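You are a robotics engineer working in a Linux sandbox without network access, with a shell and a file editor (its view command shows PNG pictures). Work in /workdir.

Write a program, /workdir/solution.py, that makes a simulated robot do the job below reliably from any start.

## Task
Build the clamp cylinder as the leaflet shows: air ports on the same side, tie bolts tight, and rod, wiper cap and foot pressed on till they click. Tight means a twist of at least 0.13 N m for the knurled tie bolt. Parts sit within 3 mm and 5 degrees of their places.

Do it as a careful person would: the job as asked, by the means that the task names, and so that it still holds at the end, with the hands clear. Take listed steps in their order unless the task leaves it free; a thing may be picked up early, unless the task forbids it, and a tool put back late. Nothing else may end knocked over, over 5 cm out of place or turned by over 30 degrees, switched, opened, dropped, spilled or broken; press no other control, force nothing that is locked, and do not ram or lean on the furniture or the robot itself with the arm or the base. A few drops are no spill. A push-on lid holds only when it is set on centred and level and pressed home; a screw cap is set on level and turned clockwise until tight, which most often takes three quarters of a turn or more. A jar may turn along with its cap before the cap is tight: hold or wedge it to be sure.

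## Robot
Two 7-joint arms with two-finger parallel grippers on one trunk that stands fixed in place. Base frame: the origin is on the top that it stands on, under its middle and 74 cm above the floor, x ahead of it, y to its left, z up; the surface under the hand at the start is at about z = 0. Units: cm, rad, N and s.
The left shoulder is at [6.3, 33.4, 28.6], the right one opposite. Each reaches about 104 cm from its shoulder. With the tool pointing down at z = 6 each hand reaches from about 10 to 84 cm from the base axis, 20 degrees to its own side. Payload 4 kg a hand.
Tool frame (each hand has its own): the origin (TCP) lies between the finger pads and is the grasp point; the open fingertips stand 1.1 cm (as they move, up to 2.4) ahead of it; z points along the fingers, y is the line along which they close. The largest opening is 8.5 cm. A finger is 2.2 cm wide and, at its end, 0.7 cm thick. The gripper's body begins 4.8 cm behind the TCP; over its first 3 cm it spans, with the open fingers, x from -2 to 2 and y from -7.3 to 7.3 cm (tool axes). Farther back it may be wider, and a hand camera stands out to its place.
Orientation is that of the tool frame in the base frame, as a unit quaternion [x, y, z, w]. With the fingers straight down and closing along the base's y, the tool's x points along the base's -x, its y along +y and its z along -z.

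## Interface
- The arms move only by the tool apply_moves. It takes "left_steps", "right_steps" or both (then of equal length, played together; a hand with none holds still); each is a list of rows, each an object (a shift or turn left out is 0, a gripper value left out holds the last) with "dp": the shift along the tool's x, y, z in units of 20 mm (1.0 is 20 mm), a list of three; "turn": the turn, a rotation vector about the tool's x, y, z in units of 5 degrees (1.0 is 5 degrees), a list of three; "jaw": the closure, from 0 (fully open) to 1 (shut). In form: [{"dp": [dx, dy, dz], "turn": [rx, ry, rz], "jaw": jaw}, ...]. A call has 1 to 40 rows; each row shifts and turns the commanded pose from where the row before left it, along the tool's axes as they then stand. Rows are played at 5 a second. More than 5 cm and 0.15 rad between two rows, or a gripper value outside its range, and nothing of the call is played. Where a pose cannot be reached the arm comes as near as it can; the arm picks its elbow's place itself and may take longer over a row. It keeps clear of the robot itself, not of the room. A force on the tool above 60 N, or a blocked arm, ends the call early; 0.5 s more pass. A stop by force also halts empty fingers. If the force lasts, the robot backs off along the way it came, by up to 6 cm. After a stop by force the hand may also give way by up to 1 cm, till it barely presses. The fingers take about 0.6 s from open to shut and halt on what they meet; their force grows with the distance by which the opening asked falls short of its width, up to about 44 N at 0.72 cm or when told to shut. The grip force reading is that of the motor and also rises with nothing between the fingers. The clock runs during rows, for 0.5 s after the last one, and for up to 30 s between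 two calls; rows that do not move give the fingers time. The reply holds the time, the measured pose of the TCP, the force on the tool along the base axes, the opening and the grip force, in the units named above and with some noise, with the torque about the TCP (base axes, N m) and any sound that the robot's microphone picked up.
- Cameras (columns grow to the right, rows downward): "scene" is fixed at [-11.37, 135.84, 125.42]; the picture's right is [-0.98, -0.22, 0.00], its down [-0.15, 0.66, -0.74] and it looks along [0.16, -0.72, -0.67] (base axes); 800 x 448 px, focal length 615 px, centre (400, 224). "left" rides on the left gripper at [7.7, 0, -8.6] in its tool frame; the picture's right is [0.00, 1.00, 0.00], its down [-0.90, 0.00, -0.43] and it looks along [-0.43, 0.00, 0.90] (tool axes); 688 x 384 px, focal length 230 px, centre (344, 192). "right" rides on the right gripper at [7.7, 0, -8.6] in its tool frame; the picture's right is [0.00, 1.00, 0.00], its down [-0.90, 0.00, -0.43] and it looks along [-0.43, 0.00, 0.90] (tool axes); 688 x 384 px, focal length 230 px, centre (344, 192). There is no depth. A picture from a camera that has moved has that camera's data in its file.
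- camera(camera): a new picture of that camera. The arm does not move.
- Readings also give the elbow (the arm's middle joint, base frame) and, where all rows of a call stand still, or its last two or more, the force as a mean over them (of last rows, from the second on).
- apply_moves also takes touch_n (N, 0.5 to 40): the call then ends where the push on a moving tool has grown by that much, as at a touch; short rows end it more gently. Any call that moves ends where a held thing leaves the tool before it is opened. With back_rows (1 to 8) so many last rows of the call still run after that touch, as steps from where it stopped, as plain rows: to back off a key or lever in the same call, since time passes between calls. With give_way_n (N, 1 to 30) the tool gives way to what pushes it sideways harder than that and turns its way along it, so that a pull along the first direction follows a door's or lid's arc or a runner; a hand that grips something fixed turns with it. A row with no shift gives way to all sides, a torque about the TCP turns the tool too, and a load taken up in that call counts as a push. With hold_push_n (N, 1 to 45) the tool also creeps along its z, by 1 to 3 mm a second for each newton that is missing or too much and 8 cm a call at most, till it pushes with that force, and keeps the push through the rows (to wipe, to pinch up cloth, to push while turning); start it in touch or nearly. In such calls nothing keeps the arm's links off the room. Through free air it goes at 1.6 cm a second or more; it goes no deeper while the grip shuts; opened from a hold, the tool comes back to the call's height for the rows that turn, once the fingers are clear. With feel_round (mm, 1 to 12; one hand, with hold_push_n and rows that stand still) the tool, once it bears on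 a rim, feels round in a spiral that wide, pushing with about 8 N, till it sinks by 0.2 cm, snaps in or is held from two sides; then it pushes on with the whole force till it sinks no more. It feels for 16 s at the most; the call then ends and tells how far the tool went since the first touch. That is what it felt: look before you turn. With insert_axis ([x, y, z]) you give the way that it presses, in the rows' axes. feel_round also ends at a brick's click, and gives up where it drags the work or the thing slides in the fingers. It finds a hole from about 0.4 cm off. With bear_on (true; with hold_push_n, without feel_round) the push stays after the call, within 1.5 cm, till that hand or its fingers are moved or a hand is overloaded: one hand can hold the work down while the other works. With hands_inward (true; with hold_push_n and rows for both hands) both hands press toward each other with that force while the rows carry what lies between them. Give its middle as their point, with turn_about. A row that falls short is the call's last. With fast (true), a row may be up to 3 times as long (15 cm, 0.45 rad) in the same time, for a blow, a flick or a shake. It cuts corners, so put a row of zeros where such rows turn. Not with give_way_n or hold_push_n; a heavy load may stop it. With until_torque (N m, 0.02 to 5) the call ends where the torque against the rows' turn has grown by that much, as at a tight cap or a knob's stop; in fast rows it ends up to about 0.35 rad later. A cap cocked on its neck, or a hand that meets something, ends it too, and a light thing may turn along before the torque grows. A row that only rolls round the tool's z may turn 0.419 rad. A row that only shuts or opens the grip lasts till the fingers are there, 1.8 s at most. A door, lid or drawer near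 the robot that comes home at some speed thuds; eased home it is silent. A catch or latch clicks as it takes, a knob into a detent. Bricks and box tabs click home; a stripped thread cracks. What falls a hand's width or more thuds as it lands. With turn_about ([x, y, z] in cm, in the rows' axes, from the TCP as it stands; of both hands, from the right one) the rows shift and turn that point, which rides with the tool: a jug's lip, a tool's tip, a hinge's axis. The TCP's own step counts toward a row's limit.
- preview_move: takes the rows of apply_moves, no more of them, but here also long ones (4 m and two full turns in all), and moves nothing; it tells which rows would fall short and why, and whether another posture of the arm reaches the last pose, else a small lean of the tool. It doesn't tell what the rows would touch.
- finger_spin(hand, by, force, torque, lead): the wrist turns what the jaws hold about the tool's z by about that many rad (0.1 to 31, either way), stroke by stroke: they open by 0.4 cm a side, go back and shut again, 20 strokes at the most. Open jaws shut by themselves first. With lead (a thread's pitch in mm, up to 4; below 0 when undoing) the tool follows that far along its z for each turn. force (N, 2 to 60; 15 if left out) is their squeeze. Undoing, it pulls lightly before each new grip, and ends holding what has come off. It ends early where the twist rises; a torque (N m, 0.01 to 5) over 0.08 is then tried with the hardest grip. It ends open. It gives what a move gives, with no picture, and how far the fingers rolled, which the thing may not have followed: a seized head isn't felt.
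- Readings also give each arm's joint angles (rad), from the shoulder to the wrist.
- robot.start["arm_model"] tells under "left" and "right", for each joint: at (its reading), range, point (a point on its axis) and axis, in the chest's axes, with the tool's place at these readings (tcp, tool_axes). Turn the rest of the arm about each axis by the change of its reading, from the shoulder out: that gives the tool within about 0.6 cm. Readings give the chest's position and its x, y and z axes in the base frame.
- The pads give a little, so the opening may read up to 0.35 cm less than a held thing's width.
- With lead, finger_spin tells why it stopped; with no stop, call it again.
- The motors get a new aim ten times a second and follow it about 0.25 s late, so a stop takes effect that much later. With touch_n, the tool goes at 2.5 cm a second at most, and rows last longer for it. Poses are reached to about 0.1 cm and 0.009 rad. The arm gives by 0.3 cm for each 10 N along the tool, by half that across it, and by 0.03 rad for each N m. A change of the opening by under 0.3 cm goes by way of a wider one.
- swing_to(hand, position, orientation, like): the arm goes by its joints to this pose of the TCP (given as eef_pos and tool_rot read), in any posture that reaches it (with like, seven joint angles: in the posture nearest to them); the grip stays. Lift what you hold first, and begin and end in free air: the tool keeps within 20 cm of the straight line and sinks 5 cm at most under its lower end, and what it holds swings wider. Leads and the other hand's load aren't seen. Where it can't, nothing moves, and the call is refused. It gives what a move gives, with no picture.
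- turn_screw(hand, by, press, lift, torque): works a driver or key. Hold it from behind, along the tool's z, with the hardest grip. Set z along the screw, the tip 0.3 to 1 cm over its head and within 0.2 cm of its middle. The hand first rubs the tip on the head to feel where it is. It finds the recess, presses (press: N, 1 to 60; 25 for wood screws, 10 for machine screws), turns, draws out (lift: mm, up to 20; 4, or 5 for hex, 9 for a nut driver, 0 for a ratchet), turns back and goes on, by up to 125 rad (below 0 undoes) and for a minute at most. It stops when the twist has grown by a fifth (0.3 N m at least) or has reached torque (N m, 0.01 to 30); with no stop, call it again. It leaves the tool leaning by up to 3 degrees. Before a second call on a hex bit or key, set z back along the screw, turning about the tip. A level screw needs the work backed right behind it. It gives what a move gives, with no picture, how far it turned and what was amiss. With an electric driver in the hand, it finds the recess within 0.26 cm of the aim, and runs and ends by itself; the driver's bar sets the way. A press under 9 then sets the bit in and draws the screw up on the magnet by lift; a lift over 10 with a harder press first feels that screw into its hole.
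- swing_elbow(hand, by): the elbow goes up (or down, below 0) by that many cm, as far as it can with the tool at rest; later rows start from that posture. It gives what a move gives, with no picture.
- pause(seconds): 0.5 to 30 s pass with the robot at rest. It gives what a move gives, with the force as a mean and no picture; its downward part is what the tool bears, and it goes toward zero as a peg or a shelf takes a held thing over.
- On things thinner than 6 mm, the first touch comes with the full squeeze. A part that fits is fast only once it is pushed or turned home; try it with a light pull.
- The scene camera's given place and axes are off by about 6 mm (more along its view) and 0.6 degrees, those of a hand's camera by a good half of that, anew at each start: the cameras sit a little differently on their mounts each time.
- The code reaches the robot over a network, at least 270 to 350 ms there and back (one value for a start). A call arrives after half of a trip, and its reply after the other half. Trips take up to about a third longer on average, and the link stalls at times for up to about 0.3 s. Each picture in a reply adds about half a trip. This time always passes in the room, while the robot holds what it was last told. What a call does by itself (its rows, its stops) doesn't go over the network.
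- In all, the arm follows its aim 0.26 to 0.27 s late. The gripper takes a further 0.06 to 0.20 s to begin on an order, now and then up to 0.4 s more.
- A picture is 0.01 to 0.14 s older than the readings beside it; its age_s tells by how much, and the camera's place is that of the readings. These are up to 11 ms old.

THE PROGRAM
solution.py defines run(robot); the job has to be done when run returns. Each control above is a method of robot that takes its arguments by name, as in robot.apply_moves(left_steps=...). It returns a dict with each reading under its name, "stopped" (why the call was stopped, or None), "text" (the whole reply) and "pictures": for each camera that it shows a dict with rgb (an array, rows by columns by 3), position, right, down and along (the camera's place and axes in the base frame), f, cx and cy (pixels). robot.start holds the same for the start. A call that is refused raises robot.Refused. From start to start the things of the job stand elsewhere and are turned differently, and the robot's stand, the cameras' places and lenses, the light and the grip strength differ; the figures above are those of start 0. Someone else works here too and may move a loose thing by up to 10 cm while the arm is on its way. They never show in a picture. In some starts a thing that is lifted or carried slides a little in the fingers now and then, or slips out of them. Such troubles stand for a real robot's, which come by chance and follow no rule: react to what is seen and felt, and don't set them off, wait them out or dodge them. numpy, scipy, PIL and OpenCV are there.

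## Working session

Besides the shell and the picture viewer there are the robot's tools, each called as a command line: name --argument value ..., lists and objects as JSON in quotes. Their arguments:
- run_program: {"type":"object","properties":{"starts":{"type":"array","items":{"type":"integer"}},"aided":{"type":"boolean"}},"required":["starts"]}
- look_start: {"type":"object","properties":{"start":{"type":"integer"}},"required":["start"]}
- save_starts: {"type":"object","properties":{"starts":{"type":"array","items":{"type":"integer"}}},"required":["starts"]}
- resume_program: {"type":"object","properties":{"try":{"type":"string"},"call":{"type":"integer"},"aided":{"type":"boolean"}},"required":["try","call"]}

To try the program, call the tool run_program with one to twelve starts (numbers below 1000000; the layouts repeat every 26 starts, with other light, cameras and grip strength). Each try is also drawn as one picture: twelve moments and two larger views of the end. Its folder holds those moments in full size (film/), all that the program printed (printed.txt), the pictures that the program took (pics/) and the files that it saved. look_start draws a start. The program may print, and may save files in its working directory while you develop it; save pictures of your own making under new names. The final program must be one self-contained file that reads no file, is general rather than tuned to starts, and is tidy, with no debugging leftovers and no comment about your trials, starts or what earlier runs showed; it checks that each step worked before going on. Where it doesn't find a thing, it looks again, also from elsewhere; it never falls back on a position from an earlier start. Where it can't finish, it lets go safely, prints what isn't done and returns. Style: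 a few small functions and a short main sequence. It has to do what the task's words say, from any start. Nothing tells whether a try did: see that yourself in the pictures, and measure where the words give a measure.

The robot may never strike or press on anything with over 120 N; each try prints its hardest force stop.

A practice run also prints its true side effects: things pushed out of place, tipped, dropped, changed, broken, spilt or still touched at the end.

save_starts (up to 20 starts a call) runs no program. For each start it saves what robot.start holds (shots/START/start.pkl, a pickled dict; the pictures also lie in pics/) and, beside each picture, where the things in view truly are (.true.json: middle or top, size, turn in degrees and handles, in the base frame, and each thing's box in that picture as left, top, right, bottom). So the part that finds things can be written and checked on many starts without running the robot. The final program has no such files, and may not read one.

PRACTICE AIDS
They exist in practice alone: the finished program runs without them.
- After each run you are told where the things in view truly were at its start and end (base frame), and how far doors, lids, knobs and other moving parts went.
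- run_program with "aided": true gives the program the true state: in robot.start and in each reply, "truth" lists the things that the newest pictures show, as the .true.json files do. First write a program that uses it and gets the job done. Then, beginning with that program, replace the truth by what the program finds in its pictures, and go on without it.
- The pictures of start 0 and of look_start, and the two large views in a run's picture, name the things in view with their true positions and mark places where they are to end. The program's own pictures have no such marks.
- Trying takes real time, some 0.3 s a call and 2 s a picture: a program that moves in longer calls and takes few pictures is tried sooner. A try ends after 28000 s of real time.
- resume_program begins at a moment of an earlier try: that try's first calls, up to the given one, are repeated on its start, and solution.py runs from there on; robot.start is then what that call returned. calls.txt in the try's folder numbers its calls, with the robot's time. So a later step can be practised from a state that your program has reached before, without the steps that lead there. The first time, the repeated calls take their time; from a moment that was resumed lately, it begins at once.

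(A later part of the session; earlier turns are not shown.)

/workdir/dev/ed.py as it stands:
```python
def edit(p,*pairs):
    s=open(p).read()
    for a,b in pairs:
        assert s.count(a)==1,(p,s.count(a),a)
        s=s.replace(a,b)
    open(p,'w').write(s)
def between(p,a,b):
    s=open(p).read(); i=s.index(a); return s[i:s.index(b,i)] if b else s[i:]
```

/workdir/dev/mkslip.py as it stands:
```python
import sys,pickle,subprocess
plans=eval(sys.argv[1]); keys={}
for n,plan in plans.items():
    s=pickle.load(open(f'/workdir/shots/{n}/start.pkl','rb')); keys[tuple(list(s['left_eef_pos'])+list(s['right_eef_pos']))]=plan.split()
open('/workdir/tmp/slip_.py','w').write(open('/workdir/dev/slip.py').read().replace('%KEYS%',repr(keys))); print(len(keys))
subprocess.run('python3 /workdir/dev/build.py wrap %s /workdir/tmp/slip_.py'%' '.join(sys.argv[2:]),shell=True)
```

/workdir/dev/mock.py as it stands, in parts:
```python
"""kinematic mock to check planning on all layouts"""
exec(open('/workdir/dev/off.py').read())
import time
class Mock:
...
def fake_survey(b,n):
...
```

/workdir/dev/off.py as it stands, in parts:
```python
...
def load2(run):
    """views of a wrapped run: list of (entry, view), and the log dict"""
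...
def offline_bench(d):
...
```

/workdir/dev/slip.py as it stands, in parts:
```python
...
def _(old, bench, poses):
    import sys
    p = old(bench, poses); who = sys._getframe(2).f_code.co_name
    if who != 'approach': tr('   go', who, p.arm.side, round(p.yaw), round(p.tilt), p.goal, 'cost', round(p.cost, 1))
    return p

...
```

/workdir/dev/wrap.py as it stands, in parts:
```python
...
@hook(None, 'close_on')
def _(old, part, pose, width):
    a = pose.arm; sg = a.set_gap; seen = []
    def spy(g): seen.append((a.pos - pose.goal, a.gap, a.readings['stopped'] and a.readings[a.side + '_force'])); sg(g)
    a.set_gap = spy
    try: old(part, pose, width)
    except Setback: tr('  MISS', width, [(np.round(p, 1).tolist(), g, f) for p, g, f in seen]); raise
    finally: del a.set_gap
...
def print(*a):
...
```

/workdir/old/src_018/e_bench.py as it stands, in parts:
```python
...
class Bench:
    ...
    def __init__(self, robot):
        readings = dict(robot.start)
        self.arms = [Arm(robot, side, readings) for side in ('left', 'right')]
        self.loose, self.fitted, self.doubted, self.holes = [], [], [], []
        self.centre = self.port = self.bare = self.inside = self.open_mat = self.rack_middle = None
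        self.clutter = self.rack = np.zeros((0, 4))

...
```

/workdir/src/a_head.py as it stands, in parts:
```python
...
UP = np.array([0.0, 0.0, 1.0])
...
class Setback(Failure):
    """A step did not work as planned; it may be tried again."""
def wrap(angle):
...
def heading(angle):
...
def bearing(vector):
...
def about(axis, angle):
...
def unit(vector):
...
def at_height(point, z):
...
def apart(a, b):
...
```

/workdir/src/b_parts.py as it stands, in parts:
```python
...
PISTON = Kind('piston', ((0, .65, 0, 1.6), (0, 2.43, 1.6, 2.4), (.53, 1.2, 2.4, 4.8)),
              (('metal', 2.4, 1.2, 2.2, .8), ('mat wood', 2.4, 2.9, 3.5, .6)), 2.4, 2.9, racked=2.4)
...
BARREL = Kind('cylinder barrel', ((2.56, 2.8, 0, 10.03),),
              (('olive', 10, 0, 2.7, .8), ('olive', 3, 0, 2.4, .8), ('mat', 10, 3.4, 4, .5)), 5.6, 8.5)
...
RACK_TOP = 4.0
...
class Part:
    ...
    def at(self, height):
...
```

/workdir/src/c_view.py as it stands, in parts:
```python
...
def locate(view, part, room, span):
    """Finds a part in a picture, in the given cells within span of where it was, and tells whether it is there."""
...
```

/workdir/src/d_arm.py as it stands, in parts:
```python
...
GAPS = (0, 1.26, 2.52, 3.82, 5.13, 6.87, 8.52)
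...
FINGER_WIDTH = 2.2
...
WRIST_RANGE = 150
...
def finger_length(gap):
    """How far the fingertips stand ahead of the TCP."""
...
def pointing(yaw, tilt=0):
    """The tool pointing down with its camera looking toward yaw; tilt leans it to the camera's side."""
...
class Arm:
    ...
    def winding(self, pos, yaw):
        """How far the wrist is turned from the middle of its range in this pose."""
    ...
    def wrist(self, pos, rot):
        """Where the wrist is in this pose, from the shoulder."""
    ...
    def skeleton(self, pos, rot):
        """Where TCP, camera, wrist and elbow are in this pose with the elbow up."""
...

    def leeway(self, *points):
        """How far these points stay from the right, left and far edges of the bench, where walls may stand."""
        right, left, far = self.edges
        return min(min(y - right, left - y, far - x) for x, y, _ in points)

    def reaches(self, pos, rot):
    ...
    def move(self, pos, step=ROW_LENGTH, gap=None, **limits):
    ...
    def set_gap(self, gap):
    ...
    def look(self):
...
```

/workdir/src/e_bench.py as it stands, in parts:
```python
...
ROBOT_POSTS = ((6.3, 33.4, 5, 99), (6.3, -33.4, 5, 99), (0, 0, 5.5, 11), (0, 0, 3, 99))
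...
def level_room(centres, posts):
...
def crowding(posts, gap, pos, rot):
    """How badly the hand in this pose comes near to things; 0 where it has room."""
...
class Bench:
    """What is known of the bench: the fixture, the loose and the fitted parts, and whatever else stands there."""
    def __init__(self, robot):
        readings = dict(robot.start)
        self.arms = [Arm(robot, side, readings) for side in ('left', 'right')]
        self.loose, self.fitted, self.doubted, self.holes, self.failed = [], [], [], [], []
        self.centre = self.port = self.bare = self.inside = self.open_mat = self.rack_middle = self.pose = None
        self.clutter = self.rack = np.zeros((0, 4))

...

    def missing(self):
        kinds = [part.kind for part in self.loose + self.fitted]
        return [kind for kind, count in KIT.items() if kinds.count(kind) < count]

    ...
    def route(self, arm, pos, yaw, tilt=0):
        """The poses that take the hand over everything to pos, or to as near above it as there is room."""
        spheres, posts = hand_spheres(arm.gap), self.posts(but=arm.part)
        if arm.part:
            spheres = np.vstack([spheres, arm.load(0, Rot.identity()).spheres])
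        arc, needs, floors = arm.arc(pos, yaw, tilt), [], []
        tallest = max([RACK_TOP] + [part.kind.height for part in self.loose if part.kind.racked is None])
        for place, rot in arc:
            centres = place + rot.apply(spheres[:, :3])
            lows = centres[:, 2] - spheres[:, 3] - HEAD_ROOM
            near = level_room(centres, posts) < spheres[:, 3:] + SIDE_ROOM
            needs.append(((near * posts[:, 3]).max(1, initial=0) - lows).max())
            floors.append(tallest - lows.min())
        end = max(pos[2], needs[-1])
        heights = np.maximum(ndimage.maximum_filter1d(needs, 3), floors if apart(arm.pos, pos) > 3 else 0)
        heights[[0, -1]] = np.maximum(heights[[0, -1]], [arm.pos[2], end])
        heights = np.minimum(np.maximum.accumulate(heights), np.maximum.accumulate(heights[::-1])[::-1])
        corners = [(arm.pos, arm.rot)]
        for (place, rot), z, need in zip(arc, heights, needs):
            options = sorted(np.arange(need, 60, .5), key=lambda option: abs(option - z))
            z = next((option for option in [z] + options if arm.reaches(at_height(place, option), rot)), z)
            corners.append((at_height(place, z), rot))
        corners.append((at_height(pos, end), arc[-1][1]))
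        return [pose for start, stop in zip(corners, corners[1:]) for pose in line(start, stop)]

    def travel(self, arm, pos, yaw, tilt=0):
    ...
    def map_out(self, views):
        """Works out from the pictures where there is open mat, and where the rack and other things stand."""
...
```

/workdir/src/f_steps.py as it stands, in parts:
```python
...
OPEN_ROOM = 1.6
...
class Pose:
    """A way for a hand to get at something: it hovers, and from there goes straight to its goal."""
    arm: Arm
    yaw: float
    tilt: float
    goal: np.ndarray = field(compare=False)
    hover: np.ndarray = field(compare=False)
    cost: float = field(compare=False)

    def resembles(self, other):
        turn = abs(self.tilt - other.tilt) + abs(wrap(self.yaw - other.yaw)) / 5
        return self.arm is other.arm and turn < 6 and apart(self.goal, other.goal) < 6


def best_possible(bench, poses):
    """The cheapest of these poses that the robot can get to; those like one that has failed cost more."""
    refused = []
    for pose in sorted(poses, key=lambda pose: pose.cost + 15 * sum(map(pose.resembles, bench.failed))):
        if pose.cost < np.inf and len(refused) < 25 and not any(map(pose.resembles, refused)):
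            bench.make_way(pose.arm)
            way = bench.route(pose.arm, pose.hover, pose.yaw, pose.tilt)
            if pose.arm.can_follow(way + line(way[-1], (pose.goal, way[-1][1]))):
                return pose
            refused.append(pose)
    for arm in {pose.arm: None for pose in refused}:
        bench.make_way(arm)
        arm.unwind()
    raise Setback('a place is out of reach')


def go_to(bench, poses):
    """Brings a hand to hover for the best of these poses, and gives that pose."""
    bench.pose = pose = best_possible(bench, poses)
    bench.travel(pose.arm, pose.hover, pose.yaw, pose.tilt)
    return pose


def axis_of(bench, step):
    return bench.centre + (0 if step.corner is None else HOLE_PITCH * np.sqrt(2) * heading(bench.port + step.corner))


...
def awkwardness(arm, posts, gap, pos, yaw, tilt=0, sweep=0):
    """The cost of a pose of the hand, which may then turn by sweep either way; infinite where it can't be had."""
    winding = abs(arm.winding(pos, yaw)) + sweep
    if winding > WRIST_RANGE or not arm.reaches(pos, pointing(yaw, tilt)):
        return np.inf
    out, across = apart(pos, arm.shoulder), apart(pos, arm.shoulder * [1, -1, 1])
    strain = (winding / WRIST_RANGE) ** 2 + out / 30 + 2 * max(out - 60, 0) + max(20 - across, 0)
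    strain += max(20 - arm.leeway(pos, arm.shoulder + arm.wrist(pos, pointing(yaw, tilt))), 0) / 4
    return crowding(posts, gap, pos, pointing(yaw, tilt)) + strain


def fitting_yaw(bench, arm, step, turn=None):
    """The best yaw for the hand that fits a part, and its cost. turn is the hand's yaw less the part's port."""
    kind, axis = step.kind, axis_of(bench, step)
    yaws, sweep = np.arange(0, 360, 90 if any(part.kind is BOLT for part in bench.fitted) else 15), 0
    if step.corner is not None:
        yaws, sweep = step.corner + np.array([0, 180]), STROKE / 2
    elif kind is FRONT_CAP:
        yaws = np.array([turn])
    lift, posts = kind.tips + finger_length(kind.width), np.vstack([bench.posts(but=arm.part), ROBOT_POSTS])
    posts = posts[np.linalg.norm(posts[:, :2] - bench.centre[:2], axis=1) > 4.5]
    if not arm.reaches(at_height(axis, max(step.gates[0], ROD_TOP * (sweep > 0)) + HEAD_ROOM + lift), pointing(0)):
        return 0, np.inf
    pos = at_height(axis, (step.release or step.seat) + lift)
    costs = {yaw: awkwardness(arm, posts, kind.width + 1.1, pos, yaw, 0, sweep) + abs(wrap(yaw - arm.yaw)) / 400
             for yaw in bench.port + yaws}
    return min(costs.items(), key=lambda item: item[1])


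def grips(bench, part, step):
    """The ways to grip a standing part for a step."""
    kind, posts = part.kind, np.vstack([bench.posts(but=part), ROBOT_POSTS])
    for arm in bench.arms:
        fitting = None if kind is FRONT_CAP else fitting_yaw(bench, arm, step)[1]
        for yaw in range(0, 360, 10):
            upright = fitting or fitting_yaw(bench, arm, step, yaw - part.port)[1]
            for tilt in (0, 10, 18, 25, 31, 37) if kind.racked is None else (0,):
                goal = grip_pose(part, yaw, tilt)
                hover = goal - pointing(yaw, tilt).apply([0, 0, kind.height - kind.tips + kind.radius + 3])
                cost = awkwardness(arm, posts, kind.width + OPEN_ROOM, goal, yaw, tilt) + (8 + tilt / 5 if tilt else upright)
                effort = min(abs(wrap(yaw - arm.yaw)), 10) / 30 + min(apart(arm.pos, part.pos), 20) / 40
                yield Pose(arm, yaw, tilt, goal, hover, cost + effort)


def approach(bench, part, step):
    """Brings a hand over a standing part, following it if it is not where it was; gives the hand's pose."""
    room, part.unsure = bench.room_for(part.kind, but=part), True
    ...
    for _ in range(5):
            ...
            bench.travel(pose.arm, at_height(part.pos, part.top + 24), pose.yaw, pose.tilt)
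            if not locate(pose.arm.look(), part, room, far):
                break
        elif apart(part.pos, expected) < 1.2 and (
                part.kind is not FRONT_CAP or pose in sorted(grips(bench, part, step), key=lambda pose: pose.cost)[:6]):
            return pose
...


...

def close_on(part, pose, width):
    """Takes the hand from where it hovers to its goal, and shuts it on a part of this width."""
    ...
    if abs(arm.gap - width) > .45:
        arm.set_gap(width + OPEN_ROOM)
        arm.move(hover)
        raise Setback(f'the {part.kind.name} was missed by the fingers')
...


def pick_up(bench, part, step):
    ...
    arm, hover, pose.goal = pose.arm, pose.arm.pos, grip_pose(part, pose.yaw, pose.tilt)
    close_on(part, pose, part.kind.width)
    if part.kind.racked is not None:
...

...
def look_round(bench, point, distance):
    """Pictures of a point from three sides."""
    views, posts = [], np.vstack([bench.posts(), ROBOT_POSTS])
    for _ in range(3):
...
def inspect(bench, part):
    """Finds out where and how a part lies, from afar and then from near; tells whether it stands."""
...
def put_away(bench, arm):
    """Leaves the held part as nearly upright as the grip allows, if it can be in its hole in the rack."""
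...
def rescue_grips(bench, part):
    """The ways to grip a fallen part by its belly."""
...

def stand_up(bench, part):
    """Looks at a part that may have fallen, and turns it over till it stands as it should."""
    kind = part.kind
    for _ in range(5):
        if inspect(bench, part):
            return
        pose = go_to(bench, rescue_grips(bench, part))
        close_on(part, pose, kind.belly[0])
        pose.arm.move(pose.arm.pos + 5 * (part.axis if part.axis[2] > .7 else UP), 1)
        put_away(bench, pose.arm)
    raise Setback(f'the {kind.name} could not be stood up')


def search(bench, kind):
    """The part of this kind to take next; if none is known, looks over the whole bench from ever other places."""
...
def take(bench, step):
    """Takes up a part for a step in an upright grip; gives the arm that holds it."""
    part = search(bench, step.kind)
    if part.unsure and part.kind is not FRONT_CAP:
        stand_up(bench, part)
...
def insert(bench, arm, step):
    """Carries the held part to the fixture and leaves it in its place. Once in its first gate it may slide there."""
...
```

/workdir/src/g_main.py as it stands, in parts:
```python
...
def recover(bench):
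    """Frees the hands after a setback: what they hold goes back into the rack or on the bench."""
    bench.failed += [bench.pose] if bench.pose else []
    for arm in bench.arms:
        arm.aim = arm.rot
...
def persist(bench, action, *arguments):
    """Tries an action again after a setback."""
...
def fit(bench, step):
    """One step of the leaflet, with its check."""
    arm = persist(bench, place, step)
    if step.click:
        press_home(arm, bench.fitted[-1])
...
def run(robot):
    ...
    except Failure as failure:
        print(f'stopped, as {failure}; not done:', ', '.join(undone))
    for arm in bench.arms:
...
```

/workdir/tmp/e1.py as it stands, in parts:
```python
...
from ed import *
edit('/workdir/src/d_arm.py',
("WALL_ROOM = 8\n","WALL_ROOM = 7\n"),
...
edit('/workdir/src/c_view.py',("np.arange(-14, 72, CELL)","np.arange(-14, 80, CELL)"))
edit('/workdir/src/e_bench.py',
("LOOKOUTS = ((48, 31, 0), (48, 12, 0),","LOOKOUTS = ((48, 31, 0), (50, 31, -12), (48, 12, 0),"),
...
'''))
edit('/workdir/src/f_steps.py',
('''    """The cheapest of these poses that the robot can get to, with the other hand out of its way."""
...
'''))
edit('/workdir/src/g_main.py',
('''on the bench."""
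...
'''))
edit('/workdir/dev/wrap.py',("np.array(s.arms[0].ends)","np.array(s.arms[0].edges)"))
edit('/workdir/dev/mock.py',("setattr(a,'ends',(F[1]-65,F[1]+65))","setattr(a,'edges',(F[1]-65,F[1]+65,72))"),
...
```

View /workdir/tmp/o.png

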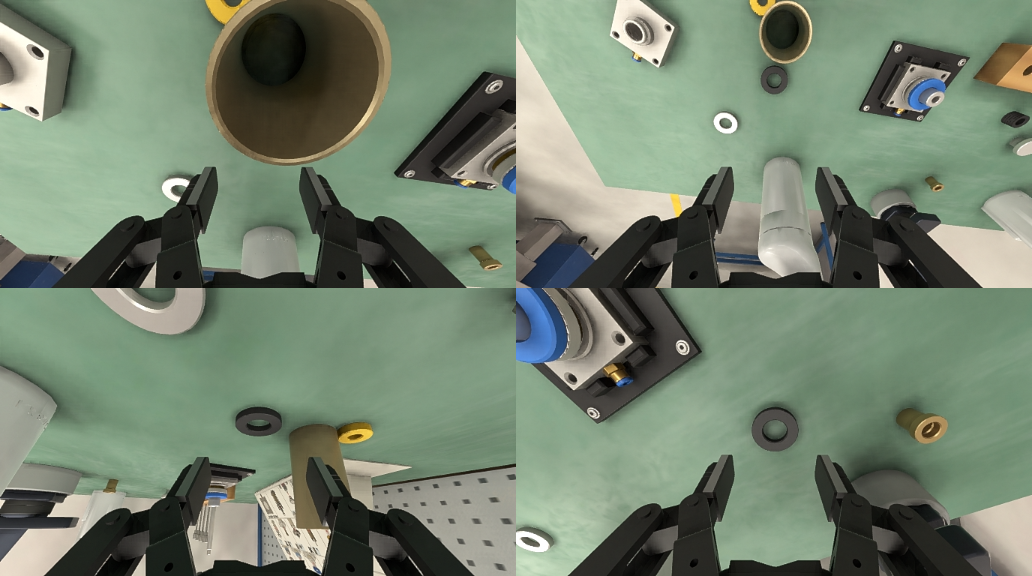

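```bash
cd /workdir; python3 - <<'E'
import sys; sys.path.insert(0,'/workdir/dev')
from ed import *
edit('/workdir/src/d_arm.py',
('''    def leeway(self, *points):''','''    def wrist_bend(self, pos, rot):
        """How the hand is bent against the forearm in this pose: 1 is at right angles downward, below 0 is back."""
        *_, wrist, elbow = self.skeleton(pos, rot)
        return np.cross(unit(wrist - elbow), unit(pos - wrist)) @ heading(bearing(wrist - self.shoulder) + 90)

    def leeway(self, *points):'''))
edit('/workdir/src/e_bench.py',
('''        tallest = max([RACK_TOP] + [part.kind.height for part in self.loose if part.kind.racked is None])
''','''        tallest = RACK_TOP if any(part.kind is BARREL for part in self.fitted) else BARREL.height
'''))
edit('/workdir/src/f_steps.py',
('''    cost: float = field(compare=False)
''','''    cost: float = field(compare=False)
    opening: float = None   # for a grip that is only good for dragging
'''),
('''    winding = abs(arm.winding(pos, yaw)) + sweep
    if winding > WRIST_RANGE or not arm.reaches(pos, pointing(yaw, tilt)):
''','''    winding, rot = abs(arm.winding(pos, yaw)) + sweep, pointing(yaw, tilt)
    if winding > WRIST_RANGE or not arm.reaches(pos, rot):
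'''),
('''    strain += max(20 - arm.leeway(pos, arm.shoulder + arm.wrist(pos, pointing(yaw, tilt))), 0) / 4
    return crowding(posts, gap, pos, pointing(yaw, tilt)) + strain
''','''    strain += max(20 - arm.leeway(pos, arm.shoulder + arm.wrist(pos, rot)), 0) / 4
    return crowding(posts, gap, pos, rot) + strain + 12 * max(.1 - arm.wrist_bend(pos, rot), 0)
'''),
('''            if not locate(pose.arm.look(), part, room, far):
                break
''','''            if not locate(pose.arm.look(), part, room, far):
                break
            bench.failed += [pose] * (apart(part.pos, expected) < near)
'''),
('''def stand_up(bench, part):
    """Looks at a part that may have fallen, and turns it over till it stands as it should."""
    kind = part.kind
    for _ in range(5):
        if inspect(bench, part):
            return
        pose = go_to(bench, rescue_grips(bench, part))
        close_on(part, pose, kind.belly[0])
        pose.arm.move(pose.arm.pos + 5 * (part.axis if part.axis[2] > .7 else UP), 1)
        put_away(bench, pose.arm)
    raise Setback(f'the {kind.name} could not be stood up')
''','''def drag_grips(bench, part, cost):
    """The ways to get hold of a fallen part just anyhow."""
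    posts, own, middle = bench.obstacles(but=part), np.array(part.posts), part.at(part.kind.height / 2)
    goal = at_height(middle, max(middle[2] - 1.2, .15) + finger_length(0))
    for arm, yaw in product(bench.arms, range(0, 360, 15)):
        along, across, _ = np.abs(about('z', -yaw).apply(own[:, :3] - middle)).T
        opening = 2 * (across + own[:, 2])[along < own[:, 2] + FINGER_WIDTH / 2].max() + OPEN_ROOM
        if opening < GAPS[-1]:
            yield Pose(arm, yaw, 0, goal, goal + 6 * UP, cost + awkwardness(arm, posts, opening, goal, yaw), opening)


def drag(bench, part, pose):
    """Drags a part that lies too near to something toward where there is most room."""
    arm, belly, posts = pose.arm, part.at(part.kind.belly[1]), bench.obstacles(but=part)
    shifts = np.array([length * heading(angle) for length in (2.5, 4, 5.5) for angle in range(0, 360, 20)])
    shift = shifts[(level_room(belly + shifts, posts).min(1) + level_room(belly + shifts / 2, posts).min(1)).argmax()]
    if arm.move(pose.goal, .5, gap=pose.opening, touch_n=6):
        arm.set_gap(0)
        arm.move(arm.pos + shift + .4 * UP, .5, touch_n=10)
        arm.set_gap(pose.opening)
        part.pos = part.pos + shift
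    arm.move(arm.pos + 6 * UP)


def stand_up(bench, part):
    """Looks at a part that may have fallen, and turns it over till it stands as it should."""
    kind = part.kind
    for attempt in range(6):
        if inspect(bench, part):
            return
        pose = go_to(bench, [*rescue_grips(bench, part), *drag_grips(bench, part, 35 + 20 * attempt)])
        if pose.opening:
            drag(bench, part, pose)
        else:
            close_on(part, pose, kind.belly[0])
            pose.arm.move(pose.arm.pos + 5 * (part.axis if part.axis[2] > .7 else UP), 1)
            put_away(bench, pose.arm)
    raise Setback(f'the {kind.name} could not be stood up')
'''),
('''    part = search(bench, step.kind)
''','''    for kind in bench.missing():
        if kind.height > 2 * RACK_TOP:
            search(bench, kind)
    part = search(bench, step.kind)
'''))
s=open('/workdir/src/f_steps.py').read()
s=s.replace("np.vstack([bench.posts(but=part), ROBOT_POSTS])","bench.obstacles(but=part)").replace("np.vstack([bench.posts(but=arm.part), ROBOT_POSTS])","bench.obstacles(but=arm.part)").replace("np.vstack([bench.posts(), ROBOT_POSTS])","bench.obstacles()")
open('/workdir/src/f_steps.py','w').write(s)
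edit('/workdir/src/e_bench.py',('''    def missing(self):''','''    def obstacles(self, but=None):
        return np.vstack([self.posts(but), ROBOT_POSTS])

    def missing(self):'''))
edit('/workdir/src/g_main.py',("', '.join(undone))","', '.join(dict.fromkeys(undone)))"))
edit('/workdir/dev/slip.py',("'cost', round(p.cost, 1))","'cost', round(p.cost, 1), p.opening or '')"))
E
grep -n "ROBOT_POSTS" src/*.py | cut -c1-100; cat > tmp/t3.py <<'E'
exec(open('/workdir/dev/mock.py').read().split("if __name__")[0])
m=Mock(7); b=Bench(m); m.bench=b; fake_survey(b,7)
L,d=load2('019_start7'); ob=offline_bench(d); ob.map_out([e['view'] for e in L[:12]]); b.clutter,b.rack=ob.clutter,ob.rack
part=[p for p in b.loose if p.kind is PISTON][0]; _,part.pos,part.axis=[e['found'] for e in L if e.get('found')][-1]
for G in (rescue_grips(b,part),drag_grips(b,part,35)):
    for p in sorted(G,key=lambda p:p.cost)[:2]: print(p.arm.side,round(p.yaw),p.tilt,round(p.cost,1),p.opening)
was=part.pos; p=go_to(b,drag_grips(b,part,35)); drag(b,part,p); print(part.pos-was)
for G in (rescue_grips(b,part),drag_grips(b,part,55)):
    for p in sorted(G,key=lambda p:p.cost)[:2]: print(p.arm.side,round(p.yaw),p.tilt,round(p.cost,1),p.opening)
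E
python3 tmp/t3.py
```

```text
src/e_bench.py:5:ROBOT_POSTS = ((6.3, 33.4, 5, 99), (6.3, -33.4, 5, 99), (0, 0, 5.5, 11), (0, 0, 3, 
src/e_bench.py:63:        return np.vstack([self.posts(but), ROBOT_POSTS])
src/e_bench.py:195:        bases = [cells_near(post, post[2] + 2) for post in ROBOT_POSTS]
left 38 -20 93.0 None
left 38 -15 102.5 None
left 0 0 56.4 6.62983992781222
left 15 0 69.1 6.460000000000001
[ 4.21 -3.54  0.  ]
right 218 -20 39.8 None
left 38 -5 39.9 None
right 60 0 59.2 6.460000000000001
right 75 0 62.1 6.551011630814621
```

```bash
cd /workdir; python3 - <<'E'
import sys; sys.path.insert(0,'/workdir/dev')
from ed import *
edit('/workdir/src/e_bench.py',("self.open_mat = self.rack_middle = self.pose = None","self.open_mat = self.rack_middle = None"))
edit('/workdir/src/g_main.py',("    bench.failed += [bench.pose] if bench.pose else []\n",""),
("    arm = persist(bench, place, step)\n","    bench.failed.clear()\n    arm = persist(bench, place, step)\n"))
edit('/workdir/src/f_steps.py',
('''def best_possible(bench, poses):
    """The cheapest of these poses that the robot can get to; those like one that has failed cost more."""
    refused = []
    for pose in sorted(poses, key=lambda pose: pose.cost + 15 * sum(map(pose.resembles, bench.failed))):
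''','''def ranked(bench, poses):
    """The poses, cheapest first; those like one that has failed cost more."""
    return sorted(poses, key=lambda pose: pose.cost + 15 * sum(map(pose.resembles, bench.failed)))


def best_possible(bench, poses):
    """The best of these poses that the robot can get to, with the other hand out of its way."""
    refused = []
    for pose in ranked(bench, poses):
'''),
('''    bench.pose = pose = best_possible(bench, poses)
    bench.travel(pose.arm, pose.hover, pose.yaw, pose.tilt)
    return pose
''','''    pose = best_possible(bench, poses)
    try:
        bench.travel(pose.arm, pose.hover, pose.yaw, pose.tilt)
    except Setback:
        bench.failed.append(pose)
        raise
    return pose
'''),
("pose in sorted(grips(bench, part, step), key=lambda pose: pose.cost)[:6]","pose in ranked(bench, grips(bench, part, step))[:6]"),
("def close_on(part, pose, width):","def close_on(bench, part, pose, width):"),
("        arm.set_gap(width + OPEN_ROOM)\n","        bench.failed.append(pose)\n        arm.set_gap(width + OPEN_ROOM)\n"),
("close_on(part, pose, part.kind.width)","close_on(bench, part, pose, part.kind.width)"),
("close_on(part, pose, kind.belly[0])","close_on(bench, part, pose, kind.belly[0])"))
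edit('/workdir/dev/wrap.py',("def _(old, part, pose, width):","def _(old, bench, part, pose, width):"),("try: old(part, pose, width)","try: old(bench, part, pose, width)"))
E
python3 dev/mock.py 2 | cut -c1-120;  python3 dev/mkslip.py "{7:'PISTON FOOT',2:'BOLT BARREL!',8:'BUFFER! WIPER!',10:'ROD FRONT_CAP'}" short
```

```text
done
2 1048 cpu 16 pist:L(113.5) ring:R/18 plat:L/31 rod:L(1.1) bolt:R(1.5) 0 22
1745 lines
4
```

run_program --starts '[7,2,8,10]' --aided true

```text
start 7: the program ran to its end; ended at 2146 s after 1186 calls; force stops 0; side effects: none; picture: runs/020_start7/film.png
truly, at the start (base frame, cm): yellow buffer middle [20.4, 33.0, 0.5], turned -177.0 degrees; yellow buffer middle [19.6, 1.2, 0.5], turned -79.0 degrees; piston middle [37.0, -13.5, 4.8], turned -90.0 degrees; blue piston seal middle [23.7, 50.7, 0.4], turned 35.0 degrees; black guide ring middle [35.9, 13.4, 0.4], turned 74.0 degrees; piston plate middle [36.5, 40.9, 0.4], turned -139.0 degrees; cylinder barrel middle [30.6, 32.4, 5.0], turned -162.0 degrees; front end cap middle [11.4, 14.9, 2.0], turned 126.0 degrees; bronze bush middle [20.0, -6.1, 1.6], turned 154.0 degrees; dust boot middle [22.3, -25.1, 1.0], turned 81.0 degrees; piston rod middle [37.0, -20.3, 10.2], turned -90.0 degrees; red wiper cap middle [23.2, -35.3, 1.0], turned 137.0 degrees; clamp foot middle [55.7, -40.4, 1.4], turned -150.0 degrees; knurled tie bolt middle [37.0, -25.5, 7.7], turned -90.0 degrees; knurled tie bolt middle [37.0, -30.3, 7.7], turned -90.0 degrees; knurled tie bolt middle [37.0, -35.1, 7.7], turned -90.0 degrees
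truly, at the end (base frame, cm): cylinder barrel middle [31.0, 0.1, 7.6], turned -18.0 degrees; front end cap middle [30.4, 0.0, 14.2], turned -89.0 degrees; dust boot middle [31.0, 0.0, 18.3], turned 75.0 degrees; piston rod middle [31.0, 0.0, 13.1], turned -49.0 degrees; red wiper cap middle [31.0, 0.0, 16.4], turned 167.0 degrees; clamp foot middle [31.0, 0.0, 20.9], turned 92.0 degrees; knurled tie bolt middle [33.8, 2.8, 9.9], turned 125.0 degrees; knurled tie bolt middle [37.0, -30.3, 7.7], turned -90.0 degrees; knurled tie bolt middle [37.0, -35.1, 7.7], turned -90.0 degrees; knurled tie bolt middle [37.0, -39.9, 7.7], turned -90.0 degrees; leaflet middle [57.9, 5.2, 13.3], turned -92.0 degrees
the piston slipped out of the fingers
the piston plate was missed by the fingers
the piston plate slipped out of the fingers
the piston plate slipped out of the fingers
the cylinder barrel slipped out of the fingers
the clamp foot slipped out of the fingers
done

start 2: the program ran to its end; ended at 2328 s after 1325 calls; force stops 0; side effects: none; picture: runs/020_start2/film.png
truly, at the start (base frame, cm): yellow buffer middle [40.6, 25.3, 0.5], turned -111.0 degrees; yellow buffer middle [17.7, 8.7, 0.5], turned -27.0 degrees; piston middle [37.0, -3.5, 4.8], turned -90.0 degrees; blue piston seal middle [31.1, 37.4, 0.4], turned -159.0 degrees; piston plate middle [16.7, 33.4, 0.4], turned -29.0 degrees; cylinder barrel middle [7.0, 12.4, 5.0], turned -179.0 degrees; front end cap middle [25.5, 21.3, 2.0], turned -58.0 degrees; bronze bush middle [23.5, -9.8, 1.6], turned -169.0 degrees; piston rod middle [37.0, -10.3, 10.2], turned -90.0 degrees; red wiper cap middle [20.9, -1.1, 1.0], turned 51.0 degrees; clamp foot middle [48.8, -22.7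, 1.4], turned 63.0 degrees; knurled tie bolt middle [37.0, -15.5, 7.7], turned -90.0 degrees; knurled tie bolt middle [37.0, -20.3, 7.7], turned -90.0 degrees; knurled tie bolt middle [37.0, -25.1, 7.7], turned -90.0 degrees; knurled tie bolt middle [37.0, -29.9, 7.7], turned -90.0 degrees; leaflet middle [55.5, 15.8, 13.3], turned -94.0 degrees
truly, at the end (base frame, cm): cylinder barrel middle [31.0, 10.0, 7.6], turned 62.0 degrees; front end cap middle [30.4, 10.0, 14.2], turned -90.0 degrees; bronze bush middle [31.0, 10.0, 15.3], turned -162.0 degrees; dust boot middle [31.0, 10.0, 18.3], turned 81.0 degrees; piston rod middle [31.0, 10.1, 13.1], turned -101.0 degrees; red wiper cap middle [31.0, 10.0, 16.4], turned 36.0 degrees; clamp foot middle [31.0, 10.1, 20.9], turned 63.0 degrees; knurled tie bolt middle [33.8, 12.8, 9.9], turned 142.0 degrees; knurled tie bolt middle [37.0, -20.3, 7.7], turned -90.0 degrees; knurled tie bolt middle [37.0, -25.1, 7.7], turned -90.0 degrees; knurled tie bolt middle [37.0, -29.9, 7.7], turned -90.0 degrees
the cylinder barrel slipped out of the fingers
the cylinder barrel could not be stood up
the cylinder barrel slipped out of the fingers
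the knurled tie bolt slipped out of the fingers
done

start 8: the program ran to its end; ended at 1300 s after 692 calls; force stops 0; side effects: none; picture: runs/020_start8/film.png
truly, at the start (base frame, cm): yellow buffer middle [17.2, 10.6, 0.5], turned -87.0 degrees; yellow buffer middle [18.8, 21.2, 0.5], turned -55.0 degrees; piston middle [37.0, -3.5, 4.8], turned -90.0 degrees; blue piston seal middle [37.8, 44.2, 0.4], turned -148.0 degrees; black guide ring middle [20.9, 28.1, 0.4], turned -87.0 degrees; cylinder barrel middle [24.7, 39.2, 5.0], turned -134.0 degrees; front end cap middle [36.0, 30.3, 2.0], turned 97.0 degrees; bronze bush middle [39.6, 15.4, 1.6], turned -3.0 degrees; dust boot middle [45.1, -16.8, 1.0], turned -121.0 degrees; piston rod middle [37.0, -10.3, 10.2], turned -90.0 degrees; red wiper cap middle [40.8, 4.3, 1.0], turned -164.0 degrees; clamp foot middle [13.2, -8.6, 1.4], turned 118.0 degrees; knurled tie bolt middle [37.0, -15.5, 7.7], turned -90.0 degrees; knurled tie bolt middle [37.0, -20.3, 7.7], turned -90.0 degrees; knurled tie bolt middle [37.0, -25.1, 7.7], turned -90.0 degrees; knurled tie bolt middle [37.0, -29.9, 7.7], turned -90.0 degrees
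truly, at the end (base frame, cm): cylinder barrel middle [30.9, 10.0, 7.6], turned 179.0 degrees; front end cap middle [30.3, 10.0, 14.2], turned -91.0 degrees; bronze bush middle [31.0, 10.0, 15.3], turned -83.0 degrees; dust boot middle [31.0, 10.0, 18.3], turned -122.0 degrees; piston rod middle [31.0, 10.0, 13.1], turned -101.0 degrees; red wiper cap middle [30.9, 10.0, 16.4], turned -107.0 degrees; clamp foot middle [31.0, 10.0, 20.9], turned 118.0 degrees; knurled tie bolt middle [33.8, 12.8, 9.9], turned 143.0 degrees; knurled tie bolt middle [37.0, -20.3, 7.7], turned -90.0 degrees; knurled tie bolt middle [37.0, -25.1, 7.7], turned -90.0 degrees; knurled tie bolt middle [37.0, -29.9, 7.7], turned -90.0 degrees
the yellow buffer slipped out of the fingers
the bronze bush was missed by the fingers
the red wiper cap slipped out of the fingers
done

start 10: the program ran to its end; ended at 381 s after 226 calls; force stops 0; side effects: none; picture: runs/020_start10/film.png
truly, at the start (base frame, cm): yellow buffer middle [13.4, 22.7, 0.5], turned 109.0 degrees; yellow buffer middle [41.2, 17.0, 0.5], turned -3.0 degrees; piston middle [37.0, -3.5, 4.8], turned -90.0 degrees; blue piston seal middle [50.3, 37.0, 0.4], turned -178.0 degrees; black guide ring middle [18.9, 15.0, 0.4], turned -71.0 degrees; piston plate middle [22.9, 43.8, 0.4], turned -8.0 degrees; cylinder barrel middle [41.1, 31.5, 5.0], turned -7.0 degrees; front end cap middle [31.8, 62.5, 2.0], turned 161.0 degrees; bronze bush middle [21.4, -6.0, 1.6], turned 131.0 degrees; dust boot middle [47.8, -36.7, 1.0], turned -130.0 degrees; piston rod middle [37.0, -10.3, 10.2], turned -90.0 degrees; red wiper cap middle [24.1, -22.4, 1.0], turned -117.0 degrees; clamp foot middle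 [26.9, -13.2, 1.4], turned -166.0 degrees; knurled tie bolt middle [37.0, -15.5, 7.7], turned -90.0 degrees; knurled tie bolt middle [37.0, -20.3, 7.7], turned -90.0 degrees; knurled tie bolt middle [37.0, -25.1, 7.7], turned -90.0 degrees
truly, at the end (base frame, cm): yellow buffer middle [13.4, 22.7, 0.5], turned 109.0 degrees; yellow buffer middle [31.1, 10.0, 3.1], turned -60.0 degrees; piston middle [31.1, 10.0, 4.4], turned -93.0 degrees; blue piston seal middle [31.1, 10.0, 4.8], turned 166.0 degrees; black guide ring middle [31.1, 10.0, 5.6], turned -49.0 degrees; piston plate middle [17.8, 44.6, 0.4], turned 0.0 degrees; cylinder barrel middle [41.1, 31.5, 5.0], turned -7.0 degrees; front end cap middle [31.8, 62.5, 2.0], turned 161.0 degrees; bronze bush middle [21.4, -6.0, 1.6], turned 131.0 degrees; dust boot middle [47.8, -36.7, 1.0], turned -130.0 degrees; piston rod middle [37.0, -10.3, 10.2], turned -90.0 degrees; red wiper cap middle [24.1, -22.4, 1.0], turned -117.0 degrees; clamp foot middle [26.9, -13.2, 1.4], turned -166.0 degrees; knurled tie bolt middle [37.0, -15.5, 7.7], turned -90.0 degrees; knurled tie bolt middle [37.0, -20.3, 7.7], turned -90.0 degrees; knurled tie bolt middle [37.0, -25.1, 7.7], turned -90.0 degrees
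           ~^^^^^^^^^^^^^^
  File "solution.py", line 1656, in _
    arm = old(bench, part, step); _G.setdefault('grip', arm.readings[arm.side + '_gripper_force']); tr('  held', arm.side, 'gap', arm.gap, arm.readings[arm.side + '_gripper_force'], 'hold', arm.hold); return arm
  File "solution.py", line 1167, in pick_up
    pose = approach(bench, part, step)
  File "solution.py", line 1137, in approach
    bench.failed += [pose] * (apart(part.pos, expected) < near)
                    ~~~~~~~^~~~~~~~~~~~~~~~~~~~~~~~~~~~~~~~~~~~
TypeError: can't multiply sequence by non-int of type 'numpy.bool'
```

```bash
cd /workdir; python3 - <<'E'
import sys; sys.path.insert(0,'/workdir/dev')
from ed import *
edit('/workdir/src/f_steps.py',("            bench.failed += [pose] * (apart(part.pos, expected) < near)\n","            if apart(part.pos, expected) < near:\n                bench.failed.append(pose)\n"))
E
cat > dev/tr.sh <<'E'
#!/bin/sh
grep -v " lower \|cannot\|go look_round\|in hand\|seat\|held\|==\|snap\|unwound\|stock\|  cap " /workdir/runs/$1/trace.txt | grep -v "locate.*True.*moved 0" | grep -v " pose [a-z ]* 3 " | sed 's/array(//; s/  */ /g' | cut -c1-${2:-140}
E
chmod +x dev/tr.sh; for s in 7 2; do echo "=== $s"; dev/tr.sh 020_start$s; done
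```

```text
=== 7
 243.0 INJECT PISTON
 247.9 PRINT the piston slipped out of the fingers
 310.8 pose piston 6 [36.99 -6.43 2.53] tilt 134.5 az -3 TRUE ([ 0.01, -0.07, -0.03]), 135) cpu 14
 330.2 go stand_up right 285 0 [36.99 -6.43 3.73] cost 37.6 7.25
 405.2 pose piston 6 [41.83 -6.69 2.18] tilt 118.1 az 14 TRUE ([ 0.07, -0.01, -0.08]), 119) cpu 14
 439.8 go stand_up left 14 -15 [41.79 -6.7 3.54] cost 29.2 
 468.2 go put_down left 245 13 [40.11 24.34 3.57] cost 4.5 
 527.1 pose piston 6 [41.26 20.33 2.17] tilt 117.6 az -150 TRUE ([-0.06, -0.03, -0.07]), 118) cpu 14
 550.0 go stand_up left -150 -25 [41.12 20.25 3.46] cost 19.0 
 566.5 go put_down left 250 33 [40.77 27.32 3.29] cost 3.9 
 614.3 pose piston 6 [40.66 27.23 2.24] tilt 41.1 az -114 TRUE ([ 0.04, -0.03, -0.04]), 41) cpu 8
 629.2 go stand_up left -114 -20 [40.6 27.09 3.07] cost 1.8 
 645.8 go put_back left 270 21 [ 36.99 -13.09 5.46] cost 56.3 
 730.1 pose piston 6 [ 37.01 -13.5 4.74] tilt 0.4 az 90 TRUE ([-0.01, 0. , 0.06]), 0) cpu 9
 815.0 go put_down left 185 10 [47.14 36.97 2.41] cost 3.7 
 894.3 MISS 4.86 [([0.0, 0.1, -0.1], 6.45, None), ([0.0, 0.0, 0.2], 0.0, None)]
 894.3 PRINT the piston plate was missed by the fingers
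 958.3 pose piston plate 6 [40.22 33.48 0.45] tilt 1.3 az 68 TRUE ([-0.02, 0.02, -0.05]), 0) cpu 11
 987.5 PRINT the piston plate slipped out of the fingers
 1047.7 pose piston plate 6 [40.14 32.13 0.45] tilt 1.1 az 28 TRUE ([-0.04, -0.03, -0.05]), 0) cpu 9
 1076.8 PRINT the piston plate slipped out of the fingers
 1136.1 pose piston plate 6 [40.31 31.29 0.44] tilt 1.1 az -2 TRUE ([-0.01, 0.01, -0.04]), 0) cpu 11
 1251.8 go put_down left 220 25 [44.3 33.4 2.68] cost 3.5 
 1313.9 play left 1 {} [35.37 14.98 22.26] -209.8 gap 6.68 0.1 F [0.6, -0.4, 0.1] Mz -0.02 thud 
 1313.9 TRAVEL FAILED left [31.02 -0. 32.69] 510.06 0 at [35.37 14.98 22.26] -210 [0.429, 0.194, -0.138, 1.939, 0.03, 1.014, -0.061]
 1313.9 PRINT the cylinder barrel slipped out of the fingers
 1374.3 pose cylinder barrel 6 [26.9 34.45 2.8 ] tilt 89.6 az 134 TRUE ([-0. , -0.05, 0. ]), 90) cpu 9
 1392.0 go stand_up left 134 10 [27.03 34.31 3.84] cost 23.8 
 1413.5 go put_down left 265 10 [47.14 36.97 3.81] cost 6.2 
 1467.7 pose cylinder barrel 6 [47.87 36.76 2.77] tilt 89.9 az 85 TRUE ([0.03, 0.04, 0.03]), 90) cpu 13
 1488.0 go stand_up left 265 30 [47.92 37.29 3.69] cost 5.9 
 1510.3 go put_down left 265 -60 [47.14 36.97 5.55] cost 3.8 
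 1562.7 pose cylinder barrel 6 [47.2 37.87 5.02] tilt 0.1 az -79 TRUE ([-0. , 0.03, -0.02]), 180) cpu 13
 1831.7 go put_down right 110 18 [ 49.63 -25.76 2.87] cost 5.5 
 1940.2 INJECT FOOT
 1945.0 PRINT the clamp foot slipped out of the fingers
 1992.0 pose clamp foot 6 [ 57.09 -37.5 1.54] tilt 58.9 az 70 TRUE ([0.01, 0. , 0.06]), 60) cpu 8
 2007.9 go stand_up right 250 5 [ 57.4 -36.65 3.33] cost 4.1 
 2030.3 elbow room right 52 swung 19 [ 35. 40. 18. 105. 57. 33. -116.]
 2033.8 go put_down right 105 -54 [ 50.13 -29.57 3.16] cost 5.4 
 2094.0 pose clamp foot 6 [ 50.62 -30.3 1.35] tilt 0.5 az 86 TRUE ([ 0.08, -0. , 0.05]), 0) cpu 8
 2139.1 PRINT done
=== 2
 360.3 go put_down left 200 31 [42.01 46.4 2.49] cost 3.7 
 496.3 INJECT BARREL!
 501.8 PRINT the cylinder barrel slipped out of the fingers
 576.8 pose cylinder barrel 6 [6.86 8.89 2.78] tilt 89.8 az -91 TRUE ([0.04, 0.01, 0.02]), 90) cpu 7
 588.7 go stand_up right -91 0 [6.86 8.89 3.85] cost 23.8 
 614.0 go put_down right 95 0 [ 50.13 -37.23 3.8 ] cost 12.2 
 677.1 pose cylinder barrel 6 [ 49.26 -37.52 2.83] tilt 89.2 az -85 TRUE ([ 0.04, 0.02, -0.03]), 90) cpu 12
 695.5 go stand_up right 95 0 [ 49.26 -37.52 3.9 ] cost 24.4 
 721.9 go put_down right 255 1 [ 50.13 -37.23 3.81] cost 10.1 
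 775.5 pose cylinder barrel 6 [ 50.06 -37.24 2.81] tilt 89.4 az -105 TRUE ([-0.06, 0.04, -0.01]), 90) cpu 9
 798.6 go stand_up right -105 0 [ 50.06 -37.24 3.88] cost 24.4 
 822.7 go put_down right 95 -1 [ 50.13 -37.23 3.84] cost 10.1 
 884.1 pose cylinder barrel 6 [ 50.19 -37.29 2.85] tilt 89.0 az -85 TRUE ([ 0.01, -0.01, -0.05]), 90) cpu 13
 902.3 go stand_up right 95 0 [ 50.19 -37.29 3.91] cost 24.3 
 928.7 go put_down right 255 1 [ 50.13 -37.23 3.75] cost 10.2 
 983.5 pose cylinder barrel 6 [ 49.98 -37.45 2.82] tilt 89.4 az -105 TRUE ([ 0.02, 0.05, -0.02]), 90) cpu 12
 1008.5 go stand_up right -105 0 [ 49.98 -37.45 3.88] cost 24.4 
 1034.9 go put_down right 95 -1 [ 50.13 -37.23 3.82] cost 10.1 
 1097.7 pose cylinder barrel 6 [ 49.35 -37.36 2.82] tilt 89.4 az -85 TRUE ([ 0.05, -0.04, -0.02]), 90) cpu 12
 1115.8 go stand_up right 95 0 [ 49.35 -37.36 3.88] cost 24.4 
 1139.9 go put_down right 255 1 [ 50.13 -37.23 3.95] cost 10.1 
 1146.5 PRINT the cylinder barrel could not be stood up
 1201.1 pose cylinder barrel 6 [ 48.01 -36.72 2.82] tilt 89.4 az -105 TRUE ([-0.01, 0.02, -0.02]), 90) cpu 10
 1225.7 go stand_up right -105 0 [ 48.01 -36.72 3.88] cost 24.1 
 1248.5 go put_down right 95 -1 [ 50.13 -37.23 3.85] cost 10.1 
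 1318.3 pose cylinder barrel 6 [ 50.16 -37.16 2.83] tilt 89.3 az -85 TRUE ([ 0.04, 0.06, -0.03]), 90) cpu 11
 1333.7 go stand_up right 95 0 [ 50.16 -37.16 3.89] cost 24.3 
 1360.4 go put_down right 255 1 [ 50.13 -37.23 3.78] cost 10.2 
 1415.2 pose cylinder barrel 6 [ 51.12 -37.6 2.81] tilt 89.4 az -105 TRUE ([-0.02, 0. , -0.01]), 90) cpu 13
 1442.3 go stand_up right -105 0 [ 51.12 -37.6 3.88] cost 24.5 
 1469.0 go put_down right 95 -1 [ 50.13 -37.23 3.76] cost 10.1 
 1536.7 pose cylinder barrel 6 [ 50.34 -37.26 2.85] tilt 89.1 az -85 TRUE ([-0.04, -0.04, -0.05]), 90) cpu 13
 1554.4 go stand_up right 95 0 [ 50.34 -37.26 3.91] cost 24.3 
 1570.6 TRAVEL FAILED right [ 50.13 -37.23 5.88] 255 0.95 at [ 50.34 -37.15 8.99] -265 [0.031, 0.599, 0.187, 1.82, -0.154, 0.74, -1.251]
 1570.6 PRINT the cylinder barrel slipped out of the fingers
 1628.3 pose cylinder barrel 6 [ 58.21 -38.12 2.83] tilt 89.2 az -81 TRUE ([-0.01, 0.02, -0.03]), 90) cpu 11
 1650.5 go stand_up right 99 0 [ 58.21 -38.12 3.89] cost 24.8 
 1674.2 go put_down right 220 1 [ 53.3 -33.4 3.81] cost 10.2 
 1732.7 pose cylinder barrel 6 [ 53.31 -33.46 2.76] tilt 89.9 az -140 TRUE ([-0.01, 0.06, 0.04]), 90) cpu 7
 1750.0 go stand_up right 40 30 [ 52.91 -33.8 3.68] cost 8.3 
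 1772.2 go put_down right 100 -60 [ 50.3 -33.4 5.57] cost 7.3 
 1835.9 pose cylinder barrel 6 [ 50.38 -34.3 5.02] tilt 0.2 az 138 TRUE ([ 0.02, 0. , -0.02]), 0) cpu 13
 1993.0 INJECT BOLT
 1997.8 PRINT the knurled tie bolt slipped out of the fingers
 2050.1 pose knurled tie bolt 6 [ 36.98 -15.51 7.68] tilt 0.1 az 91 TRUE ([0.02, 0.01, 0.02]), 0) cpu 13
 2240.6 go put_down right 125 31 [ 48.9 -13.54 2.83] cost 7.0 
 2322.1 PRINT done
```

```bash
cd /workdir; for s in 8 10; do echo "=== $s"; dev/tr.sh 020_start$s | head -24; done; grep -h "stock" runs/020_start{7,2,8,10}/trace.txt | cut -c1-80
```

```text
=== 8
 262.4 INJECT BUFFER!
 267.6 PRINT the yellow buffer slipped out of the fingers
 330.0 pose yellow buffer 6 [17.04 10.68 0.51] tilt 0.8 az 27 TRUE ([-0.04, 0.02, -0.01]), 0) cpu 10
 469.1 go put_down left 235 18 [48.8 44.79 2.48] cost 4.8 
 548.5 go put_down left 180 31 [28.52 52.04 2.44] cost 5.3 
 712.2 go put_down left 195 10 [48.8 44.79 10.28] cost 4.4 
 822.1 MISS 2.6 [([-0.1, 0.1, 0.9], 4.16, [0.0, -0.6, 2.6])]
 822.1 PRINT the bronze bush was missed by the fingers
 887.2 pose bronze bush 6 [39.56 15.36 1.61] tilt 0.1 az 53 TRUE ([ 0.04, 0.04, -0.01]), 0) cpu 12
 1065.3 INJECT WIPER!
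 1069.7 PRINT the red wiper cap slipped out of the fingers
 1077.6 elbow room left 32 swung 17 [ 13. 36. -4. 135. 64. -35. -12.]
 1149.2 pose red wiper cap 6 [41.96 0.77 0.95] tilt 0.8 az 44 TRUE ([0.04, 0.03, 0.05]), 0) cpu 10
 1291.2 PRINT done
=== 10
 376.0 locate piston plate left -140 18 False [22.8 44. 0. ] moved 0.0 TRUE d=[-5. 0.6] z=[0.0, 0.8] yaw=0.0 tilt=0
 380.6 locate piston plate left -140 18 True [17.79 44.58 0. ] moved 5.0 TRUE d=[0.01 0.02] z=[0.0, 0.8] yaw=0.0 tilt=0
 380.6 PRINT ~^^^^^^^^^^^^^^
 File "solution.py", line 1656, in _
 File "solution.py", line 1167, in pick_up
 pose = approach(bench, part, step)
 File "solution.py", line 1137, in approach
 bench.failed += [pose] * (apart(part.pos, expected) < near)
 ~~~~~~~^~~~~~~~~~~~~~~~~~~~~~~~~~~~~~~~~~~~
TypeError: can't multiply sequence by non-int of type 'numpy.bool'

   62.6 stock 12 missing [] centre [30.8  0.   0. ] None [-65.6  64.8  75.6]
  132.9 stock 12 missing ['piston rod'] centre [31.    0.01  0.  ] 180.06 [-64.8
  165.5 stock 14 missing [] centre [31.    0.01  0.  ] 180.06 [-64.8  64.8  75.6
   61.9 stock 12 missing ['piston plate'] centre [31.2 10.   0. ] None [-54.8  7
  138.1 stock 12 missing ['piston rod'] centre [31.02 10.    0.  ] 180.01 [-54.8
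  171.9 stock 14 missing [] centre [31.02 10.    0.  ] 180.01 [-54.8  74.8  76. 
   67.7 stock 12 missing [] centre [30.8 10.   0. ] None [-55.6  73.6  76. ]
  144.7 stock 12 missing ['piston rod', 'dust boot'] centre [31.01 10.    0.  ] 
  212.3 stock 17 missing [] centre [31.01 10.    0.  ] 179.93 [-54.8  74.8  75.6
   65.0 stock 12 missing [] centre [31.2 10.   0. ] None [-55.6  74.8  76. ]
  141.9 stock 12 missing ['dust boot'] centre [31.01 10.    0.  ] 179.99 [-54.8 
  184.2 stock 15 missing [] centre [31.01 10.    0.  ] 179.99 [-54.8  74.8  76. 
```

```bash
cd /workdir; awk '$1>880 && $1<1165' runs/020_start7/trace.txt | grep -v "look_round\|cannot\| pose " | cut -c1-190; echo; awk '$1>805 && $1<910' runs/020_start8/trace.txt | grep -v "look_round\|cannot\| pose " | cut -c1-190; grep -n "slip\|slid" runs/020_start7/printed.txt | head -3; awk '$2>970 && $2<990' runs/020_start7/calls.txt
```

```text
  882.9   locate piston plate left -170 0 True [36.55 40.94  0.  ] moved 0.2  TRUE d=[-0.05 -0.04] z=[0.0, 0.8] yaw=-139.0 tilt=0
  894.3   MISS 4.86 [([0.0, 0.1, -0.1], 6.45, None), ([0.0, 0.0, 0.2], 0.0, None)]
  894.3 PRINT the piston plate was missed by the fingers
  976.8   locate piston plate left -180 0 True [40.21 33.51  0.  ] moved 0.0  TRUE d=[-0.01 -0.01] z=[0.0, 0.8] yaw=-140.0 tilt=0
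  987.5 PRINT the piston plate slipped out of the fingers
 1065.9   locate piston plate left -180 0 True [40.13 32.12  0.  ] moved 0.0  TRUE d=[-0.03 -0.02] z=[0.0, 0.8] yaw=-137.0 tilt=0
 1076.8 PRINT the piston plate slipped out of the fingers
 1154.8   locate piston plate left -180 0 True [40.33 31.3   0.  ] moved 0.0  TRUE d=[-0.03 -0.  ] z=[0.0, 0.8] yaw=-138.0 tilt=0
 1162.2   held left gap 4.86 28.8 hold [0.04 0.   2.18]

  805.5   cap 179.3 TRUE d=[-0.62 -0.06] z=[12.2, 16.1] yaw=-91.0 tilt=0
  805.5 == bronze bush 
  815.4   locate bronze bush left -150 0 True [39.58 15.34  0.  ] moved 0.1  TRUE d=[0.02 0.06] z=[0.0, 3.2] yaw=-3.0 tilt=0
  822.1   MISS 2.6 [([-0.1, 0.1, 0.9], 4.16, [0.0, -0.6, 2.6])]
  822.1 PRINT the bronze bush was missed by the fingers
1:the piston slipped out of the fingers
3:the piston plate slipped out of the fingers
4:the piston plate slipped out of the fingers
549 971.3 s preview_move
550 971.6 s preview_move
551 974.5 s apply_moves
552 976.8 s apply_moves
553 977.1 s camera
554 980.9 s apply_moves
555 982.0 s apply_moves
556 983.8 s apply_moves
557 986.0 s apply_moves
558 987.5 s apply_moves
559 988.7 s apply_moves
```

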